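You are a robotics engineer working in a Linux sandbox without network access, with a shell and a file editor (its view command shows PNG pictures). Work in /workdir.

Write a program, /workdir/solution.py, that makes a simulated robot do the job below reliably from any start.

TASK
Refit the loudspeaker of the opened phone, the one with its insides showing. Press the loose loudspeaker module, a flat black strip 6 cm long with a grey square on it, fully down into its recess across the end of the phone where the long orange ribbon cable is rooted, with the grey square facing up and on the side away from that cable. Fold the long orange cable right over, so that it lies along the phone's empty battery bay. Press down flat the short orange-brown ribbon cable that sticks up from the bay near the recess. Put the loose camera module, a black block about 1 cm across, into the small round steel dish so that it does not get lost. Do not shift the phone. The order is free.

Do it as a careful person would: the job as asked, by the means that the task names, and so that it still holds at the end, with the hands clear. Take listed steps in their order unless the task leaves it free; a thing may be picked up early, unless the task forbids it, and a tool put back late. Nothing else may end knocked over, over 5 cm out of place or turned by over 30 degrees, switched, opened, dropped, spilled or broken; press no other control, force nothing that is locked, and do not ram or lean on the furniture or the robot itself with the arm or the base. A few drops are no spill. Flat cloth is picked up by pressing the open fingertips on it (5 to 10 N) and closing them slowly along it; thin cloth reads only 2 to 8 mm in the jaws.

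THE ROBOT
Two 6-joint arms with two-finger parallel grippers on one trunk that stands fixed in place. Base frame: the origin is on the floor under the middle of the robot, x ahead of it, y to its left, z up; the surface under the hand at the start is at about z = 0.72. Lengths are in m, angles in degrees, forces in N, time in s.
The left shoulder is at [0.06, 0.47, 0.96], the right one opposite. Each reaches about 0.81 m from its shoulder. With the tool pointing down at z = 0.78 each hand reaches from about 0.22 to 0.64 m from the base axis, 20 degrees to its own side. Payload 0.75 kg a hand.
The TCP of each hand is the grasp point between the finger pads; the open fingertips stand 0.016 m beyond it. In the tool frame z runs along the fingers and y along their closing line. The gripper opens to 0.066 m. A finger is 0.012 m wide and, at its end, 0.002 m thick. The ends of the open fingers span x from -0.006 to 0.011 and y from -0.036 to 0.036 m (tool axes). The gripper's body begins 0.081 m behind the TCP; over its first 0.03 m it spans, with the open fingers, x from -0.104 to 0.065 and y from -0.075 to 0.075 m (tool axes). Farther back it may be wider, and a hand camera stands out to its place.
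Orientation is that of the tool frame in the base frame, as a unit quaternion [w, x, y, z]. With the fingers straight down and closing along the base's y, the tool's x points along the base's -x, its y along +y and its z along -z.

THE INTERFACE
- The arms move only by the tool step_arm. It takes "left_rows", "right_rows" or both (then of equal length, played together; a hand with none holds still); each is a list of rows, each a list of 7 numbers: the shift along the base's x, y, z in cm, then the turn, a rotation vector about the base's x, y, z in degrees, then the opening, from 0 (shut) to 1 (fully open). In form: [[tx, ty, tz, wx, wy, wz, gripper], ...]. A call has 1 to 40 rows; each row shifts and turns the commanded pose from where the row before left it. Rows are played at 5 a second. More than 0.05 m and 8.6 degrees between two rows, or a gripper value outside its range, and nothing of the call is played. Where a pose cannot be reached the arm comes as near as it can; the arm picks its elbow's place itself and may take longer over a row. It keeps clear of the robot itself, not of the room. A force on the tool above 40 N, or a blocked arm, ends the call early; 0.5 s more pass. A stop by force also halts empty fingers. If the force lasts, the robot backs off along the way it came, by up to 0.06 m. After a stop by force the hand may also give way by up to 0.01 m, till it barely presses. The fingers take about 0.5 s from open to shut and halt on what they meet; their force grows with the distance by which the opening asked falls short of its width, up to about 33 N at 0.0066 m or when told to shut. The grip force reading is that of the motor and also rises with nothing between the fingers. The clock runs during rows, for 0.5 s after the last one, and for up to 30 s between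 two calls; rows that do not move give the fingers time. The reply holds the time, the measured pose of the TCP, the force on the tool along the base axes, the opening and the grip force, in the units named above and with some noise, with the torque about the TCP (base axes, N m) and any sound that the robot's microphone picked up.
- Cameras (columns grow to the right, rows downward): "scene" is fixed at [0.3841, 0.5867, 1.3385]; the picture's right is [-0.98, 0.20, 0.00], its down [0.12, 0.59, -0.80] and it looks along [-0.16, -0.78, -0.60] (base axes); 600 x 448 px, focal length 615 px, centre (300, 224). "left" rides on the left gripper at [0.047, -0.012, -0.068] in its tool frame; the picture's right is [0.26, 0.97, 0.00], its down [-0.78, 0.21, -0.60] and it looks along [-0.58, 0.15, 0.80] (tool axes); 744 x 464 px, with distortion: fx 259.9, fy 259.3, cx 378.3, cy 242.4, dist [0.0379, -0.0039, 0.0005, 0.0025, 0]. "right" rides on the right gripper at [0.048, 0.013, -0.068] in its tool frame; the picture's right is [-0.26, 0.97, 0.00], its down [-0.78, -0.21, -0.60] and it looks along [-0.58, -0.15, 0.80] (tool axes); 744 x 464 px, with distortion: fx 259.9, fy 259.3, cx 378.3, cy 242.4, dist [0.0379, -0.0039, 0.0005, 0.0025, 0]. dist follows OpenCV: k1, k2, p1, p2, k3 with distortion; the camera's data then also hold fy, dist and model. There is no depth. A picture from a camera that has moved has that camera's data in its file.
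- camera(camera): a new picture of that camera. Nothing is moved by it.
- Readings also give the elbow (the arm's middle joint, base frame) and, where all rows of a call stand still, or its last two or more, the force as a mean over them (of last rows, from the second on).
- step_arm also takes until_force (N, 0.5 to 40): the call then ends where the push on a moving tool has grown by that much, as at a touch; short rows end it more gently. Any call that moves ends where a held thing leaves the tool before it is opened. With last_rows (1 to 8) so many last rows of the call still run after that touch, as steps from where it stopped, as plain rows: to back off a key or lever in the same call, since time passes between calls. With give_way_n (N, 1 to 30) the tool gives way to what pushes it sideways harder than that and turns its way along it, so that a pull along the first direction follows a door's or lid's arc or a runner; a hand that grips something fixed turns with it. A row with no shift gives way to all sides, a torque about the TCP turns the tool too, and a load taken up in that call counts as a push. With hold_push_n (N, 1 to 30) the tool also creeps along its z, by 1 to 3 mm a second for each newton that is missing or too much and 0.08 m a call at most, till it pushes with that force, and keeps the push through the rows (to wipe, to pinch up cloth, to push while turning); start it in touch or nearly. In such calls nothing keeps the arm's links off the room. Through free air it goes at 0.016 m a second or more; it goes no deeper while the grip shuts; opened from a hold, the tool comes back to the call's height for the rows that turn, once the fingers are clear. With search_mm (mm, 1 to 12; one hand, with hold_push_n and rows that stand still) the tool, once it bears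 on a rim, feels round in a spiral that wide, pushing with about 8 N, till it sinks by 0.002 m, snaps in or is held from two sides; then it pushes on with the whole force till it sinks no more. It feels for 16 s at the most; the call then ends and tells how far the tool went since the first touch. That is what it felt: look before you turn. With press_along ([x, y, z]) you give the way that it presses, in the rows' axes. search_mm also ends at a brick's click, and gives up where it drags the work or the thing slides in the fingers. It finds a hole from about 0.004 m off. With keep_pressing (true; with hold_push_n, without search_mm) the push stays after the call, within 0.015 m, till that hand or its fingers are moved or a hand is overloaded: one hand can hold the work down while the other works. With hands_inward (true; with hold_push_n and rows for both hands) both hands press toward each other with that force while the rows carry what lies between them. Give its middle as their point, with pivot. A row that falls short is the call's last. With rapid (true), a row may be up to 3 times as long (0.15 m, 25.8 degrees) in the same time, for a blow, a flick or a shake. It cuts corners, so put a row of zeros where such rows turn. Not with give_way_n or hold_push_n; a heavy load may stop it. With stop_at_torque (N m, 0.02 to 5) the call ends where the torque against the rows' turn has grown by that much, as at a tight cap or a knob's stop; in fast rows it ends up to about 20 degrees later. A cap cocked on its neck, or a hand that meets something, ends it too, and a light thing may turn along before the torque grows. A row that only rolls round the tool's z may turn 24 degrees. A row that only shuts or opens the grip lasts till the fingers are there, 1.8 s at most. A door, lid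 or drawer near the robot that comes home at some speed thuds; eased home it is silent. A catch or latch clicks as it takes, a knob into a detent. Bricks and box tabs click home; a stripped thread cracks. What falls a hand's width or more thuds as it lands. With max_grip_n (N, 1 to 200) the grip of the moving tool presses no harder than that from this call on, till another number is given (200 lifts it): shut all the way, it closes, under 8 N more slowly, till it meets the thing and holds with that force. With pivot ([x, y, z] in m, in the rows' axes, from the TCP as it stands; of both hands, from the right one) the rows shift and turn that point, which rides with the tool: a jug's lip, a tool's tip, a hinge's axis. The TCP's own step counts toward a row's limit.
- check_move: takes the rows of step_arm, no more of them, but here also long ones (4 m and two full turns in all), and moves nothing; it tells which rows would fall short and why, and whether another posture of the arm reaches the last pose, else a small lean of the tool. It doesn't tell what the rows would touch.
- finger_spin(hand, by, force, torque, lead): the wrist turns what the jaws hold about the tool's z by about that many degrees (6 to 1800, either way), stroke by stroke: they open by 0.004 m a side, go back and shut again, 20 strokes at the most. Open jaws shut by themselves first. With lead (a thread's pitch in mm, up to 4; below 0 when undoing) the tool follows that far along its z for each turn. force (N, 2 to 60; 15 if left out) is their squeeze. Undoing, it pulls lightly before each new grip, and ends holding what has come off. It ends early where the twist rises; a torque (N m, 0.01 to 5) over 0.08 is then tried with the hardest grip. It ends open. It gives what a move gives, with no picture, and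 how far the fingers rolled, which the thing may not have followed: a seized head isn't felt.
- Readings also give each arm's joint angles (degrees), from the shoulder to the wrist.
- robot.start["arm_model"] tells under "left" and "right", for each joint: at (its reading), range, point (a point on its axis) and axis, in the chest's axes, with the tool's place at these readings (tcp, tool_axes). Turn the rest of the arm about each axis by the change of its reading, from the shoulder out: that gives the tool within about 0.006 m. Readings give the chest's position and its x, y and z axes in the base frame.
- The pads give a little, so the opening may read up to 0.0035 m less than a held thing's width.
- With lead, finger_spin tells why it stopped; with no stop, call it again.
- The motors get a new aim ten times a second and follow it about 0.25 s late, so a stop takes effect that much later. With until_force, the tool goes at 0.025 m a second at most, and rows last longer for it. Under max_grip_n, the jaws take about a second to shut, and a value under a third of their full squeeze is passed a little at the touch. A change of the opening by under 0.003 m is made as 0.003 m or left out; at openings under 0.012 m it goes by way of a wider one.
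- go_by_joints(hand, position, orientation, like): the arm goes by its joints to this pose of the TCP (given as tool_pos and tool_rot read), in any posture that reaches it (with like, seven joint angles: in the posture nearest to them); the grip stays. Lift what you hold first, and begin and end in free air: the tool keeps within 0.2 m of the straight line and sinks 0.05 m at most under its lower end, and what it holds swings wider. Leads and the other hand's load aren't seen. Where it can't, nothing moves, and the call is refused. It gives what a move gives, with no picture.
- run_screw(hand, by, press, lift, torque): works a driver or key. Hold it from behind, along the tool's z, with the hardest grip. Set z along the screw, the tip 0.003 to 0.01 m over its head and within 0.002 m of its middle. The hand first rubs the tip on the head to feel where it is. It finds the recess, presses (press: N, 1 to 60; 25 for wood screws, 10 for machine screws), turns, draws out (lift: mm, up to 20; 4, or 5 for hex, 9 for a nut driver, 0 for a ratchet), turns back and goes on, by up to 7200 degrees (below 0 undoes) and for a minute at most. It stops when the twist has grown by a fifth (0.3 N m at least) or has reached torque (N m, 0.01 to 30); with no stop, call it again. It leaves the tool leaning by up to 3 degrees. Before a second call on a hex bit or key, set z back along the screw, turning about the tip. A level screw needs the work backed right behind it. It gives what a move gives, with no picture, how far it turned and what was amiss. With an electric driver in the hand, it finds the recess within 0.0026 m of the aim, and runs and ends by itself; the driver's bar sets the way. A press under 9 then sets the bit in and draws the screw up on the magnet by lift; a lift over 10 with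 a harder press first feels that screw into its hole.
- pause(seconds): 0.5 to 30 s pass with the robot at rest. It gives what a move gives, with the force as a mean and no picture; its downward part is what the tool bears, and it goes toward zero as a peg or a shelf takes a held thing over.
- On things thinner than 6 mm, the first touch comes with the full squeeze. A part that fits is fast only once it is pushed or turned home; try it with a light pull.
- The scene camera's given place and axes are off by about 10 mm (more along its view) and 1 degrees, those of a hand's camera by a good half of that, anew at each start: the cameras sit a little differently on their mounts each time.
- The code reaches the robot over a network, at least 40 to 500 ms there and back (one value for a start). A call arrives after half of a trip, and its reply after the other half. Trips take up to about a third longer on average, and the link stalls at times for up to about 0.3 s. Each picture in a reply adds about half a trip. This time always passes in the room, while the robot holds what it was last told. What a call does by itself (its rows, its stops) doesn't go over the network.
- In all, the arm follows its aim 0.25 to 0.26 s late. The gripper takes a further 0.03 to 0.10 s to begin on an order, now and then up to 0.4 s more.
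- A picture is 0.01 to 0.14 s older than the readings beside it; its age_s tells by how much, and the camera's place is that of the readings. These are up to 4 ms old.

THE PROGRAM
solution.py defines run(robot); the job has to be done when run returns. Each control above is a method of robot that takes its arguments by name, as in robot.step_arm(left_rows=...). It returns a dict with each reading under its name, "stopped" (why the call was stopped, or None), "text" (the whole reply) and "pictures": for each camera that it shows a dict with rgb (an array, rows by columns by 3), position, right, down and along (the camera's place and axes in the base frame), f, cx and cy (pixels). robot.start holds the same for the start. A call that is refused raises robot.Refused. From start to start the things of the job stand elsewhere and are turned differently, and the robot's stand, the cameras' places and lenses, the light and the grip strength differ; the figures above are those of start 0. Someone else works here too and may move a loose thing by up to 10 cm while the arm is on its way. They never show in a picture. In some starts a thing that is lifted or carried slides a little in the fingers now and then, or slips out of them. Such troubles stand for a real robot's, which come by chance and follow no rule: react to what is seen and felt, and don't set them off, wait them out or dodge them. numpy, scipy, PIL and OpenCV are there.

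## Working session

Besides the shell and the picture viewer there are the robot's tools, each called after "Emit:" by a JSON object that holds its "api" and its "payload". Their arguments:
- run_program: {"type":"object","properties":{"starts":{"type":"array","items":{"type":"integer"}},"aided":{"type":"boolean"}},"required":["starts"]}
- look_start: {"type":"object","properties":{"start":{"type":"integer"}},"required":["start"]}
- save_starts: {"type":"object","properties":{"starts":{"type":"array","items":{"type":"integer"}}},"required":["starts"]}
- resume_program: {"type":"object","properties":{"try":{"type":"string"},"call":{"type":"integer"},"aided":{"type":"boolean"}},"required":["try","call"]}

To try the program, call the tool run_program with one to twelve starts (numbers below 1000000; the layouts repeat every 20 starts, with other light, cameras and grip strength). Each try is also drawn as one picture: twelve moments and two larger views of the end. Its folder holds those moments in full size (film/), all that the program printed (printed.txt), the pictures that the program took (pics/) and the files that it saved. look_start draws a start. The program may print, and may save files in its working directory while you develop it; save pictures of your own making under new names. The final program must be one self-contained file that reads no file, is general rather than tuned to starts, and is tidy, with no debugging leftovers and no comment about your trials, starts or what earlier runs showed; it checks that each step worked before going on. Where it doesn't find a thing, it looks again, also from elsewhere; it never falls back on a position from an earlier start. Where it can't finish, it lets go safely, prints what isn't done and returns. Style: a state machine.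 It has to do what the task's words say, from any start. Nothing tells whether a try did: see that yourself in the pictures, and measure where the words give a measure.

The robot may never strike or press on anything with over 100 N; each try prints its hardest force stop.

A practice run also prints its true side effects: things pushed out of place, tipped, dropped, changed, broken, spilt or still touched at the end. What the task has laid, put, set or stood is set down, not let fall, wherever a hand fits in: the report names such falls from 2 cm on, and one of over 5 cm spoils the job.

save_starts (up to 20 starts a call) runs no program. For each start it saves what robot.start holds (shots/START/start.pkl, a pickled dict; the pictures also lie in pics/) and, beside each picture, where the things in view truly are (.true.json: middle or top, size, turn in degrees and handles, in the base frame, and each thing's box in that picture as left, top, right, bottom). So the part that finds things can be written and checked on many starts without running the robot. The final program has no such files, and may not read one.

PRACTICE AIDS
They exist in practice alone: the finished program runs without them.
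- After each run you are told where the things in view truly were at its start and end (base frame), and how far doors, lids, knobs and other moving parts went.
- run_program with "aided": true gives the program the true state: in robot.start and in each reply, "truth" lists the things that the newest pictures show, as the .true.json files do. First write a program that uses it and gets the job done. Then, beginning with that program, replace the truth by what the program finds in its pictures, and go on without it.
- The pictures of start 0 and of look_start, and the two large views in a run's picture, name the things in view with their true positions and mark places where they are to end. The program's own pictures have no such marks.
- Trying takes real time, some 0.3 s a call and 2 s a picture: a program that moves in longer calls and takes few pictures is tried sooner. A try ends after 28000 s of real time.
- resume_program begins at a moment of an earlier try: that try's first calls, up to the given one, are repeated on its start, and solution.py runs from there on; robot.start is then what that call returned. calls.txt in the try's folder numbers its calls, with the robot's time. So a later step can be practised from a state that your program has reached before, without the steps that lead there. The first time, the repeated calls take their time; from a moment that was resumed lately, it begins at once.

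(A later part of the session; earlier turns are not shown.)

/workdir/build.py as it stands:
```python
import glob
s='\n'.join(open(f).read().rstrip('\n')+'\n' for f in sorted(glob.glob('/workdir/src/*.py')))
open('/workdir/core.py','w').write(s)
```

Emit:
{"api": "resume_program", "payload": {"try": "045_start92", "call": 93, "aided": true}}

```text
start 92: the program ran to its end; ended at 642 s after 137 calls; force stops 0; side effects: none; picture: runs/046_start92/film.png
truly, at the start (base frame, m): old loudspeaker module middle [0.437, 0.1, 0.722], turned -90.0 degrees; phone speaker seat top [0.292, 0.022, 0.722], turned -92.0 degrees; wide orange flat cable middle [0.325, 0.025, 0.742], turned to 60.0 degrees (shut 0.0, open 180.0); short brown flat cable middle [0.271, 0.048, 0.738], turned to 52.0 degrees (shut 0.0, open 100.0); front camera module middle [0.405, 0.081, 0.722], turned 10.0 degrees; steel screw dish middle [0.466, -0.075, 0.728], turned -178.0 degrees; wide cable plug middle [0.339, -0.011, 0.791], turned to -11.0 degrees (shut -25.0, open 1.0); swivel cap middle [0.385, 0.209, 0.728], turned to 0.0 degrees (shut 0.0, open 360.0); precision screwdriver middle [0.338, 0.244, 0.726], turned -37.0 degrees; white pry card middle [0.419, 0.213, 0.72], turned -90.0 degrees; sim eject pin middle [0.367, 0.256, 0.72], turned -90.0 degrees; fine tweezer leaf middle [0.285, 0.218, 0.724], turned to 8.2 degrees (shut 0.0, open 8.0); fine tweezers middle [0.293, 0.225, 0.724], turned 1.0 degrees; blue flux box middle [0.461, 0.294, 0.75], turned -46.0 degrees; perforated tweezer leaf middle [0.291, 0.257, 0.726], turned to 1.7 degrees (shut 0.0, open 2.0); small steel bracket middle [0.392, 0.12, 0.72], turned -90.0 degrees
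truly, at the end (base frame, m): old loudspeaker module middle [0.293, 0.021, 0.724], turned -92.0 degrees; phone speaker seat top [0.292, 0.022, 0.722], turned -92.0 degrees; wide orange flat cable middle [0.321, 0.051, 0.727], turned to 180.0 degrees (shut 0.0, open 180.0); short brown flat cable middle [0.271, 0.056, 0.723], turned to -0.0 degrees (shut 0.0, open 100.0); front camera module middle [0.466, -0.076, 0.73], turned -40.0 degrees; steel screw dish middle [0.466, -0.075, 0.728], turned -178.0 degrees; ports drawer middle [0.499, -0.283, 0.839], slid to 0.0 (shut 0.0, open 0.105); cameras drawer middle [0.499, -0.37, 0.839], slid to 0.0 (shut 0.0, open 0.105); small parts cabinet middle [0.495, -0.37, 0.798], turned 90.0 degrees; speakers drawer middle [0.499, -0.457, 0.839], slid to 0.0 (shut 0.0, open 0.105); brackets drawer middle [0.499, -0.283, 0.788], slid to 0.0 (shut 0.0, open 0.105); trays drawer middle [0.499, -0.37, 0.788], slid to 0.0 (shut 0.0, open 0.105); blue flux box middle [0.461, 0.294, 0.75], turned -46.0 degrees; motors drawer middle [0.499, -0.457, 0.788], slid to 0.0 (shut 0.0, open 0.105); clear parts tub middle [0.46, 0.348, 0.75], turned -46.0 degrees; ribbed pry tool middle [0.301, 0.285, 0.724], turned 171.0 degrees
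truly, parts that move: wide orange flat cable turns from 0 (shut) to 180 (open) degrees: 60 at the start, 60 to 180 on the way, 180 at the end; short brown flat cable turns from 0 (shut) to 100 (open) degrees: 52 at the start, -0 to 52 on the way, -0 at the end; wide cable plug turns from -25 (shut) to 1 (open) degrees: -11 at the start, -11 to -3.3 on the way, -3.3 at the end; swivel cap turns from 0 (shut) to 360 (open) degrees: 0 at the start, 0 to 0 on the way, 0 at the end; fine tweezer leaf turns from 0 (shut) to 8 (open) degrees: 8.2 at the start, 8.2 to 8.2 on the way, 8.2 at the end; perforated tweezer leaf turns from 0 (shut) to 2 (open) degrees: 1.7 at the start, 1.7 to 1.7 on the way, 1.7 at the end; screen cleaner spray trigger turns from 0 (shut) to 20 (open) degrees: -0 at the start, -0 to -0 on the way, -0 at the end; wide cable middle turns from -25 (shut) to 1 (open) degrees: -7.1 at the start, -7.1 to 1 on the way, 1 at the end
```

```bash
cd /workdir && awk '/^\[97\] ==/{c=1} c' runs/046_start92/log.txt | head -36 | cut -c1-130; python3 sm.py 046 | tail -2 | cut -c1-200
```

```text
[97] == check_module t=297
[97]   plan ('right', [(0, 5)])
[100]   spot dish [464.4 -79.1 721.2] 0.0
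[102]   spot dish [464.9 -79.4 720.4] 0.0
[102]   dark spot 0
[102]   plan ('right', [(180, 5)])
[105]   spot dish [463.3 -78.2 721.4] 0.0
[107]   spot dish [462.5 -77.9 720.3] 0.0
[107]   dark spot 0
[115]   locate camera module 3 None
[123]   locate camera module 6 None
[123] == pick_module t=372
[123]   clutter 0.0
[123]   clutter 0.0
[123]   clutter 0.0
[123]   clutter 0.0
[123]   plan ('right', [(0, 5), (0, 5)])
[127]   spot camera module [432.  -4. 720.] 152.0
pick_module: the camera module needs another approach
[127] == check_module t=391
[127] == pick_module t=391
[127]   clutter 0.0
[127]   clutter 0.0
[127]   clutter 0.0
[127]   clutter 0.0
[127]   plan ('right', [(-118, -5), (-120, 0)])
[129]   spot camera module [431.7  -4.  720. ] 152.0
[132]   spot camera module [431.7  -4.3 720. ] 148.0
[136]   touch [ 0.8  0.2 -0.2] [12.8 16.   8.7]
   [call 137 truth] mod=(0.436, -0.002, 0.726, -141.0, 90)
   [call 138 truth] mod=(0.435, -0.002, 0.747, -160.0, 90)
[138]   picked 3.0
[138] == drop_module t=416
[138]   plan ('right', [(-120, 0)])
   [call 139 truth] mod=(0.466, -0.075, 0.758, -123.0, 90)
[140]   spot dish [462.2 -79.5 720.1] 0.0
    pickM dropM dish:71 pickS insertS inspectS  [-0.1 0.1 0.2] [-0.3 0.1 -0.2] pressS inspectS  [-0.1 -0.1 -0.1] [-0.9 0.6 -0.3] l:-1/0.86 s:6/0.8 dish:73 inspectS  [-0.1 -0. 0.2] [-0.6 0. -0.2] DONE
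    calls 230
```

```bash
cd /workdir; cat > t69.py <<'E'
import glob,re,numpy as np
seen=set()
for f in sorted(glob.glob('runs/0*/log.txt')):
    st=int(f.split('start')[1].split('/')[0]); first={}; held=set()
    for l in open(f):
        if ' truth]' not in l: continue
        for k,v in re.findall(r'(spk|mod|dish)=\(([^)]*)\)',l):
            p=np.array([float(x) for x in v.split(',')[:4]])
            first.setdefault(k,p)
            if p[2]>first[k][2]+.0015: held.add(k)
            d=np.linalg.norm((p-first[k])[:2])
            if d>.04 and k not in held and st not in seen:
                seen.add(st); print(st,k,first[k][:2],'->',p[:2],round(d,3),int((p[3]-first[k][3]+180)%360-180),end=' | ')
E
python3 t69.py
```

```text
38 mod [ 0.472 -0.075] -> [0.499 0.009] 0.088 -1 | 42 mod [0.556 0.137] -> [0.614 0.079] 0.082 5 | 46 dish [0.532 0.048] -> [ 0.504 -0.037] 0.089 -1 | 48 spk [0.437 0.15 ] -> [0.41 0.1 ] 0.057 2 | 41 spk [0.487 0.05 ] -> [0.544 0.053] 0.057 -2 | 50 mod [0.463 0.077] -> [0.513 0.053] 0.055 1 | 49 spk [0.487 0.15 ] -> [0.458 0.068] 0.087 -2 | 53 mod [ 0.471 -0.079] -> [ 0.524 -0.021] 0.079 -3 | 57 mod [0.446 0.028] -> [ 0.408 -0.018] 0.06 7 | 60 spk [0.437 0.05 ] -> [ 0.414 -0.001] 0.056 -32 | 61 mod [0.427 0.03 ] -> [ 0.404 -0.022] 0.057 -3 | 68 mod [0.37  0.223] -> [0.367 0.13 ] 0.093 2 | 77 mod [0.446 0.028] -> [ 0.384 -0.01 ] 0.073 1 | 86 mod [ 0.481 -0.086] -> [ 0.424 -0.122] 0.067 -1 | 87 mod [0.415 0.019] -> [ 0.437 -0.045] 0.068 -1 | 90 mod [0.463 0.077] -> [0.369 0.078] 0.094 -1 | 93 mod [ 0.471 -0.079] -> [ 0.558 -0.034] 0.098 -2 | 94 dish [ 0.54  -0.061] -> [0.559 0.037] 0.1 -1 | 
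```

```bash
cd /workdir && python3 build.py && wc core.py && awk 'length>120' core.py | head; cat core.py | sed -n 1,420p
```

```text
 1576  9870 79896 core.py
"""Refit a phone's loudspeaker, lay down its two ribbon cables and put its camera module in the dish.

Each hand calibrates its camera on its own fingertips and its joints on the grain of the table.
All lengths are in metres; angles are in radians unless a name says otherwise.
"""
import collections
import functools
import itertools

import cv2
import numpy as np
from scipy.spatial.transform import Rotation

TABLE = 0.72
MM = 0.001
X, Y, Z = np.eye(3)


class Failed(Exception):
    """A step did not work; the message says what was seen."""


class Moved(Failed):
    """A thing is no longer where a move was planned for."""


# ---------------------------------------------------------------- geometry

def turn(vector):
    """Rotation matrix of a rotation vector."""
    return cv2.Rodrigues(np.array(vector, float))[0]


def turn_vector(matrix):
    return Rotation.from_matrix(matrix).as_rotvec()


def unit(vectors):
    vectors = np.asarray(vectors, float)
    return vectors / np.maximum(np.linalg.norm(vectors, axis=-1, keepdims=True), 1e-12)


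def wrapped(angle, period=2 * np.pi):
    return (angle + period / 2) % period - period / 2


class Pose:
    """A rigid placement; `pose @ other` chains placements or maps points."""

    def __init__(self, R=np.eye(3), t=(0, 0, 0)):
        self.R, self.t = np.array(R, float), np.array(t, float)

    @classmethod
    def flat(cls, x, y, yaw, z=TABLE):
        return cls(turn(Z * yaw), (x, y, z))

    def __matmul__(self, other):
        if isinstance(other, Pose):
            return Pose(self.R @ other.R, self.R @ other.t + self.t)
        return np.asarray(other, float) @ self.R.T + self.t

    def inv(self):
        return Pose(self.R.T, -self.t @ self.R)

    def moved(self, step):
        """Shifted by step[:3] and, if given, turned about its own origin by step[3:]."""
        return Pose(turn(step[3:]) @ self.R if len(step) > 3 else self.R, self.t + step[:3])

    def step_to(self, other):
        return np.r_[other.t - self.t, turn_vector(other.R @ self.R.T)]

    @property
    def yaw(self):
        return np.arctan2(self.R[1, 0], self.R[0, 0])


def solve(misfit, x, spread, softness=0.7, rounds=4):
    """Robust least squares: minimise misfit(x), with x expected within `spread` of zero."""
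    x, prior = np.array(x, float), np.ones(len(x)) / np.square(spread)
    for _ in range(rounds):
        r = misfit(x)
        J = np.stack([(misfit(x + 1e-6 * e) - r) / 1e-6 for e in np.eye(len(x))], 1)
        scale = max(softness, 1.5 * np.median(np.abs(r))) if len(r) else softness
        weighted = J.T / (1 + (r / scale) ** 2)
        x -= np.linalg.solve(weighted @ J + np.diag(prior), weighted @ r + prior * x)
    return x


# ---------------------------------------------------------------- pictures

TIP = Pose(t=(0.0035, 0, 0.016))        # middle of the fingers' ends, in the tool frame
TIP_HALF_WIDTH = 4.9 * MM
TIP_THICKNESS = 2.1 * MM
FULL_OPENING = 0.066
OUTER_EDGE = np.array([0.205, 0.43, -1])    # run of a finger's edges, back from its end
INNER_EDGE = np.array([-0.354, 0.096, -1])


def sample(image, pixels):
    """Values of a one-channel float image at these pixels; NaN outside it."""
    flat = pixels.reshape(1, -1, 2).astype(np.float32)
    parts = [cv2.remap(image, flat[:, i:i + 30000], None, cv2.INTER_LINEAR, borderValue=np.nan)
             for i in range(0, flat.shape[1], 30000)]
    return np.concatenate(parts, 1).reshape(pixels.shape[:-1])


def blurred(image, sigma, weight=None):
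    if weight is None:
        return cv2.GaussianBlur(image, (0, 0), sigma)
    return blurred(image * weight, sigma) / (blurred(weight, sigma) + 1e-6)


def disc(size):
    return cv2.getStructuringElement(cv2.MORPH_ELLIPSE, (size, size))


def given_place(picture):
    axes = np.array([picture["right"], picture["down"], picture["along"]]).T
    return Pose(Rotation.from_matrix(axes).as_matrix(), picture["position"])


class Grid:
    """A level raster of points around the origin of `frame`; rows run along its x, columns along its y."""

    def __init__(self, frame, half_x, half_y, cell):
        self.frame, self.cell = frame, cell
        self.half = np.array([round(half_x / cell), round(half_y / cell)])

    def at(self, cells):
        xy = (np.asarray(cells, float) - self.half) * self.cell
        return self.frame @ np.concatenate([xy, np.zeros_like(xy[..., :1])], -1)

    def cell_of(self, points):
        return (self.frame.inv() @ points)[..., :2] / self.cell + self.half

    def points(self):
        return self.at(np.moveaxis(np.indices(2 * self.half + 1), 0, -1))

    def peak(self, values):
        return self.at(np.unravel_index(values.argmax(), values.shape))


class View:
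    """A hand camera's picture, with the camera's true pose once that is known."""

    def __init__(self, picture, arm, joints):
        self.arm, self.joints, self.opening = arm, joints, arm.opening
        self.pose = given_place(picture)
        self.focal = np.array([picture["f"], picture.get("fy", picture["f"])])
        self.centre = np.array([picture["cx"], picture["cy"]]) - 0.5
        self.dist = np.array(picture.get("dist", np.zeros(5)), float)
        self.rgb = picture["rgb"].astype(np.float32)
        self.grey = self.rgb.mean(2)
        self._sort_pixels()

    def _sort_pixels(self):
        """Take the table's colour as the reference for tint and brightness, and mask the bare table."""
        smooth = blurred(self.rgb, 1.2) + 4
        level = smooth.mean(2)
        red, blue = np.log(smooth[..., 0] / smooth[..., 1]), np.log(smooth[..., 2] / smooth[..., 1])
        sandy = (level > 0.5 * np.percentile(level, 90)) & (red - blue > 0.2)
        if sandy.sum() < 1000:
            sandy = level >= np.percentile(level, 90)
        self.table_level = np.median(level[sandy])
        self.red = red - np.median(red[sandy])
        self.yellow = blue / min(np.median(blue[sandy]), -0.1)
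        self.light = level / self.table_level
        tan = blurred(self.rgb[..., :2].mean(2) - self.rgb[..., 2], 0.7)
        self.tan = np.clip(tan / max(np.median(tan[sandy]), 10), -0.2, 1)
        wood = (np.abs(self.red) < 0.13) & (self.yellow > 0.3) & (self.yellow < 1.7) & (self.light > 0.4)
        wood = cv2.morphologyEx(wood.astype(np.uint8), cv2.MORPH_OPEN, disc(5))
        _, labels, stats, _ = cv2.connectedComponentsWithStats(1 - wood)
        speck = stats[:, cv2.CC_STAT_AREA] < 500
        speck[np.unique(labels[self.light < 0.3])] = False
        self.wood = (wood | speck[labels]).astype(np.float32)

    @property
    def cell(self):
        """What one pixel covers on the table below the camera."""
        return (self.pose.t[2] - TABLE) / self.focal[0]

    def project(self, points, pose=None):
        local = (pose or self.pose).inv() @ points
        depth = np.maximum(local[..., 2], 1e-3)
        x, y = local[..., 0] / depth, local[..., 1] / depth
        k1, k2, p1, p2, _ = self.dist
        r = np.minimum(x * x + y * y, 6)
        gain = 1 + k1 * r + k2 * r * r
        bent = np.stack([x * gain + 2 * p1 * x * y + p2 * (r + 2 * x * x),
                         y * gain + 2 * p2 * x * y + p1 * (r + 2 * y * y)], -1)
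        return bent * self.focal + self.centre

    def rays(self, pixels):
        bent = ((np.asarray(pixels, float) - self.centre) / self.focal).reshape(-1, 1, 2)
        straight = cv2.undistortPointsIter(bent, np.eye(3), self.dist, None, None, (3, 20, 1e-9)).reshape(-1, 2)
        return np.c_[straight, np.ones(len(straight))]

    def ground(self, rays, pose=None, z=TABLE):
        pose = pose or self.pose
        way = rays @ pose.R.T
        return pose.t + way * ((z - pose.t[2]) / np.minimum(way[:, 2], -1e-3))[:, None]

    def from_above(self, grid, *images):
        """The images as they would look on the grid; NaN where the picture does not reach."""
        pixels = self.project(grid.points()).astype(np.float32)
        return [cv2.remap(image, pixels, None, cv2.INTER_LINEAR, borderValue=(np.nan,) * 3) for image in images]

    def detail(self, points):
        """How many pixels cover a square millimetre of the table at these points."""
        away = points - self.pose.t
        depth = np.maximum(away @ self.pose.R[:, 2], 0.5 * np.linalg.norm(away, axis=-1))
        return (self.focal[0] * MM) ** 2 * np.abs(away[..., 2]) / depth ** 3

    def clear(self):
        """1 where the hand's own fingers do not hide the room."""
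        mask = np.ones(self.grey.shape, np.uint8)
        for side in (-1, 1):
            rings = []
            for back, front, rear, inner, outer in ((0, 4.9, -4.9, 0, 2.1), (35, 15, -17.5, 3, 17.5),
                                                    (50, 22, -23, 4, 32), (75, 24, -27, 4, 36), (100, 24, -27, 4, 36)):
                rings.append([(x * MM, side * (self.opening / 2 + y * MM), -back * MM)
                              for x in (front, rear) for y in (inner, outer)])
            for near, far in zip(rings, rings[1:]):
                corners = np.array(near + far)
                spans = np.linspace(corners[:, None], corners[None], 9).reshape(-1, 3)
                spans = spans[(self.arm.mount.inv() @ spans)[:, 2] > 0.008]
                if len(spans):
                    pixels = np.clip(self.project(spans, self.arm.mount), -3000, 3000)
                    cv2.fillConvexPoly(mask, cv2.convexHull(np.round(pixels).astype(np.int32)), 0)
        return cv2.erode(mask, disc(5)).astype(np.float32)


class Edges:
    """Points on the edges of a thing, each with the edge's run and the direction to its brighter side."""

    def __init__(self, lines, spacing):
        rows = []
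        for start, end, brighter in lines:
            start, end = np.array(start, float), np.array(end, float)
            count = max(2, round(np.linalg.norm(end - start) / spacing))
            rows += [(start + (end - start) * (k + 1) / (count + 1), unit(end - start), unit(brighter))
                     for k in range(count)]
        self.points, self.run, self.brighter = np.moveaxis(np.array(rows), 1, 0)

    def seen(self, view, camera):
        """Pixels and pixel normals of the edges, for a camera placed in the thing's frame."""
        pixels = view.project(self.points, camera)
        normals = unit(view.project(self.points + 1e-4 * self.run, camera) - pixels)[:, ::-1] * (1, -1)
        side = ((view.project(self.points + 1e-4 * self.brighter, camera) - pixels) * normals).sum(1)
        return pixels, normals * np.where(side < 0, -1, 1)[:, None]

    def find(self, view, image, camera, reach, least, clear=None):
        """Look across each edge for the rise in brightness; gives a misfit function and who was found."""
        pixels, normals = self.seen(view, camera)
        steps = np.arange(-reach - 1.5, reach + 1.6, 0.5)
        profile = sample(image, pixels[:, None] + normals[:, None] * steps[:, None])
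        rise, steps = np.nan_to_num(profile[:, 4:] - profile[:, :-4], nan=-1), steps[2:-2]
        best = (rise * (1 - 0.3 * (steps / reach) ** 2))[:, 1:-1].argmax(1) + 1
        before, peak, after = (rise[np.arange(len(best)), best + k] for k in (-1, 0, 1))
        offset = steps[best] + 0.25 * np.clip((before - after) / np.minimum(before - 2 * peak + after, -1e-9), -2, 2)
        visible = np.isfinite(profile).all(1) if clear is None else sample(clear, pixels) > 0.99
        found = visible & (peak > least) & (peak > 0.9 * np.maximum(before, after))
        points, marks, normals = self.points[found], (pixels + normals * offset[:, None])[found], normals[found]
        return lambda pose: ((view.project(points, pose) - marks) * normals).sum(1), found, visible


def finger_edges(opening):
    lines = []
    for side in (-1, 1):
        mirror = np.array([1, side, 1])
        front = np.array([TIP_HALF_WIDTH, opening / 2, 0]) * mirror
        rear = front * (-1, 1, 1)
        outer = front + Y * side * TIP_THICKNESS
        lines += [(front, rear, Z - Y * side), (outer, outer + 0.025 * OUTER_EDGE * mirror, X + Y * side),
                  (rear, rear + 0.025 * INNER_EDGE * mirror, -X - Y * side)]
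    return Edges(lines, 1.5 * MM)


def find_mount(views, nominal):
    """The camera's pose in the fingertip frame, from the fingers' outline in pictures at one opening."""
    view, edges = views[0], finger_edges(views[0].opening)
    image = np.minimum(np.max([v.grey / v.table_level for v in views], 0), 0.85).astype(np.float32)
    pixels, normals = edges.seen(view, nominal)
    shift = np.zeros(3)
    for span, step, across in ((0.02, 0.002, 5), (0.003, 0.0007, 2.5)):
        ticks = np.arange(-span, span + 1e-9, step)
        shifts = shift + np.array(list(itertools.product(ticks, ticks, 2 * ticks))) @ nominal.R.T
        pixels, soft = view.project(edges.points - shifts[:, None], nominal), blurred(image, across / 2)
        contrast = sample(soft, pixels + normals * across) - sample(soft, pixels - normals * across)
        shift = shifts[np.nan_to_num(contrast).mean(1).argmax()]
    step = np.r_[shift, 0, 0, 0]
    for reach in (5, 3, 2):
        misfit, found, _ = edges.find(view, image, nominal.moved(step), reach, 0.06)
        step = solve(lambda s: misfit(nominal.moved(s)), step, [0.03] * 3 + [0.025] * 3, 0.4)
    if (np.abs(misfit(nominal.moved(step))) < 0.7).sum() < 0.6 * len(found):
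        raise Failed("the fingertips are not clear in the picture")
    return nominal.moved(step)


def match_grain(first, second, search):
    """Rays of the same marks in the table's grain, as seen in two views."""
    none, half = np.zeros((0, 3)), 10
    low = min(first, second, key=lambda v: v.cell)
    cell, span = max(first.cell, second.cell), 1.5 * (low.pose.t[2] - TABLE)
    grid = Grid(Pose(t=(*low.ground(Z[None])[0, :2], TABLE)), span, span, cell)
    textures, masks = [], []
    for view in (first, second):
        shade = blurred(np.log(view.rgb[..., :2].mean(2) + 10), 0.6 * cell / view.cell)
        shade, mask = np.nan_to_num(view.from_above(grid, shade, cv2.erode(view.wood, disc(5))))
        mask = (mask > 0.99).astype(np.float32)
        textures.append((blurred(shade, 0.8, mask) - blurred(shade, 5, mask)) * mask)
        masks.append(cv2.blur(mask, (2 * half + 1,) * 2))
    usable = ((masks[0] > 0.9) & (masks[1] > 0.7)).astype(np.uint8)
    corners = cv2.goodFeaturesToTrack(textures[0], 200, 0.003, 9, mask=usable, blockSize=7)
    if corners is None:
        return none, none
    reach = int(search / cell) + 2
    here, there = (np.pad(texture, half + reach) for texture in textures)
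    size, pairs = 2 * half + 1, []
    for col, row in corners.reshape(-1, 2).astype(int):
        score = cv2.matchTemplate(there[row:row + size + 2 * reach, col:col + size + 2 * reach],
                                  here[row + reach:row + reach + size, col + reach:col + reach + size],
                                  cv2.TM_CCOEFF_NORMED)
        i, j = np.unravel_index(score.argmax(), score.shape)
        if score[i, j] < 0.6 or min(i, j) == 0 or max(i, j) == 2 * reach:
            continue
        w = score[i - 1:i + 2, j - 1:j + 2]
        skew = (w[2, 2] + w[0, 0] - w[0, 2] - w[2, 0]) / 4
        bend = np.array([[w[2, 1] + w[0, 1] - 2 * w[1, 1], skew], [skew, w[1, 2] + w[1, 0] - 2 * w[1, 1]]])
        if np.linalg.eigvalsh(bend).max() < -0.015:
            fine = np.linalg.solve(bend, [w[0, 1] - w[2, 1], w[1, 0] - w[1, 2]]) / 2
            pairs.append([row, col, row + i - reach + fine[0], col + j - reach + fine[1]])
    if len(pairs) < 10:
        return none, none
    pairs = np.array(pairs)
    _, agree = cv2.findHomography(pairs[:, :2], pairs[:, 2:], cv2.USAC_MAGSAC, 1.5)
    if agree is None or agree.sum() < 10:
        return none, none
    pairs = pairs[agree.ravel() > 0]
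    local = first.pose.inv() @ grid.at(pairs[:, :2]), second.pose.inv() @ grid.at(pairs[:, 2:])
    return [points / points[:, 2:] for points in local]


def grain_misfit(view, pose, rays, other_pose, other_rays):
    """By how many pixels the table marks of one view miss their twins in another."""
    local = other_pose.inv() @ view.ground(rays, pose)
    return ((local[:, :2] / local[:, 2:] - other_rays[:, :2]) * view.focal).ravel()


# ---------------------------------------------------------------- things

# How far a fit may shift and turn a thing that...
LYING = [4 * MM, 4 * MM, 0.2 * MM, 0.001, 0.001, 0.15]          # lies on the table
TILTED = [3 * MM, 3 * MM, 2 * MM, 0.1, 0.1, 0.05]               # may have caught on something
NEAR = [2 * MM, 2 * MM, 0.4 * MM, 0.0015, 0.0015, 0.02]         # is known closely
HELD = [1.5 * MM, 1.5 * MM, 1.5 * MM, 0.04, 0.04, 0.04]         # has just been gripped
SLID = [0.005 * MM, 1.5 * MM, 1.5 * MM, 0.05, 0.0001, 0.0001]   # may have slid in the grip

# A pose, with the share of the thing's edges that is in view and the share of those that the picture bears out.
Fit = collections.namedtuple("Fit", "pose visible agreeing")


def box(x0, x1, y0, y1):
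    return [(x0, y0), (x1, y0), (x1, y1), (x0, y1)]


class Shape(Edges):
    """A thing's look: anticlockwise outlines in mm, each with its height and +1 if it is bright inside, -1 if dark.

    The thing's frame has its origin on the surface that it lies on.
    """

    def __init__(self, name, outlines, cell, turns, contrast, tan=0.0, solid=False, slack=0.4 * MM, least=1.1,
                 lying=LYING):
        self.name, self.cell, self.turns, self.contrast, self.tan = name, cell, turns, contrast, tan
        self.outlines, self.slack, self.least, self.lying, lines = outlines, slack, least, lying, []
        for corners, height, inside in outlines:
            corners = np.array([(x, y, height) for x, y in corners]) * MM
            lines += [(a, b, inside * np.cross(Z, b - a)) for a, b in zip(corners, np.roll(corners, -1, 0))]
        super().__init__(lines, cell)
        self.tops, self.middle, self.height = self.points.copy(), self.points.mean(0), np.median(self.points[:, 2])
        self.walls = np.zeros(len(self.points), bool)
        self.walls[:len(Edges(lines[:len(outlines[0][0])], cell).points)] = solid

    def image(self, view):
        """Brightness, mixed with how much the colour is that of the table."""
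        return self.tan * view.tan + (1 - self.tan) * np.minimum(view.grey / view.table_level, 1.1)

    def slopes(self, view, grid):
        """Rise of the image along the grid's axes, capped at the thing's contrast, and where the view tells it."""
        image = blurred(self.image(view), max(0.5 * grid.cell / view.cell, 0.3))
        image, clear = view.from_above(grid, image, view.clear)
        slope = np.nan_to_num(np.stack(np.gradient(blurred(image, 0.8)))) * 4 / self.contrast
        weight = cv2.erode((np.nan_to_num(clear) > 0.99).astype(np.float32), disc(5)) * view.detail(grid.points())
        return slope / np.maximum(np.hypot(*slope), 1) * weight, weight

    def search(self, views, centre, span, count=4):
        """The likeliest level poses at the centre's height and within `span` of it, each with its score."""
        grid = Grid(Pose(t=centre + Z * self.height), span[0], span[1], self.cell)
        slope, weight = map(sum, zip(*(self.slopes(view, grid) for view in views)))
        slope = (slope / (weight + 0.05 * min(weight.max(), 4) + 1e-9)).astype(np.float32)
        half = int(np.hypot(*self.tops[:, :2].T).max() / self.cell) + 2
        best, best_yaw = np.zeros_like(weight), np.zeros_like(weight)
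        for yaw in np.arange(self.turns) * 2 * np.pi / self.turns:
            R = turn(Z * yaw)
            cells = tuple(np.round(self.tops @ R.T / self.cell).astype(int).T[:2] + half)
            score = 0
            for part, rise in zip(slope, (self.brighter @ R.T).T):
                kernel = np.zeros((2 * half + 1,) * 2, np.float32)
                np.add.at(kernel, cells, rise / len(rise))
                score = score + cv2.filter2D(part, -1, kernel, borderType=cv2.BORDER_CONSTANT)
            best_yaw[score > best] = yaw
            best = np.maximum(best, score)
        poses = []
        while len(poses) < count and best.max() > 0.2:
            cell = np.unravel_index(best.argmax(), best.shape)
            poses.append((Pose.flat(*grid.at(cell)[:2], best_yaw[cell], centre[2]), best.max()))
            cv2.circle(best, (int(cell[1]), int(cell[0])), max(half // 3, 5), 0, -1)
        return poses
```

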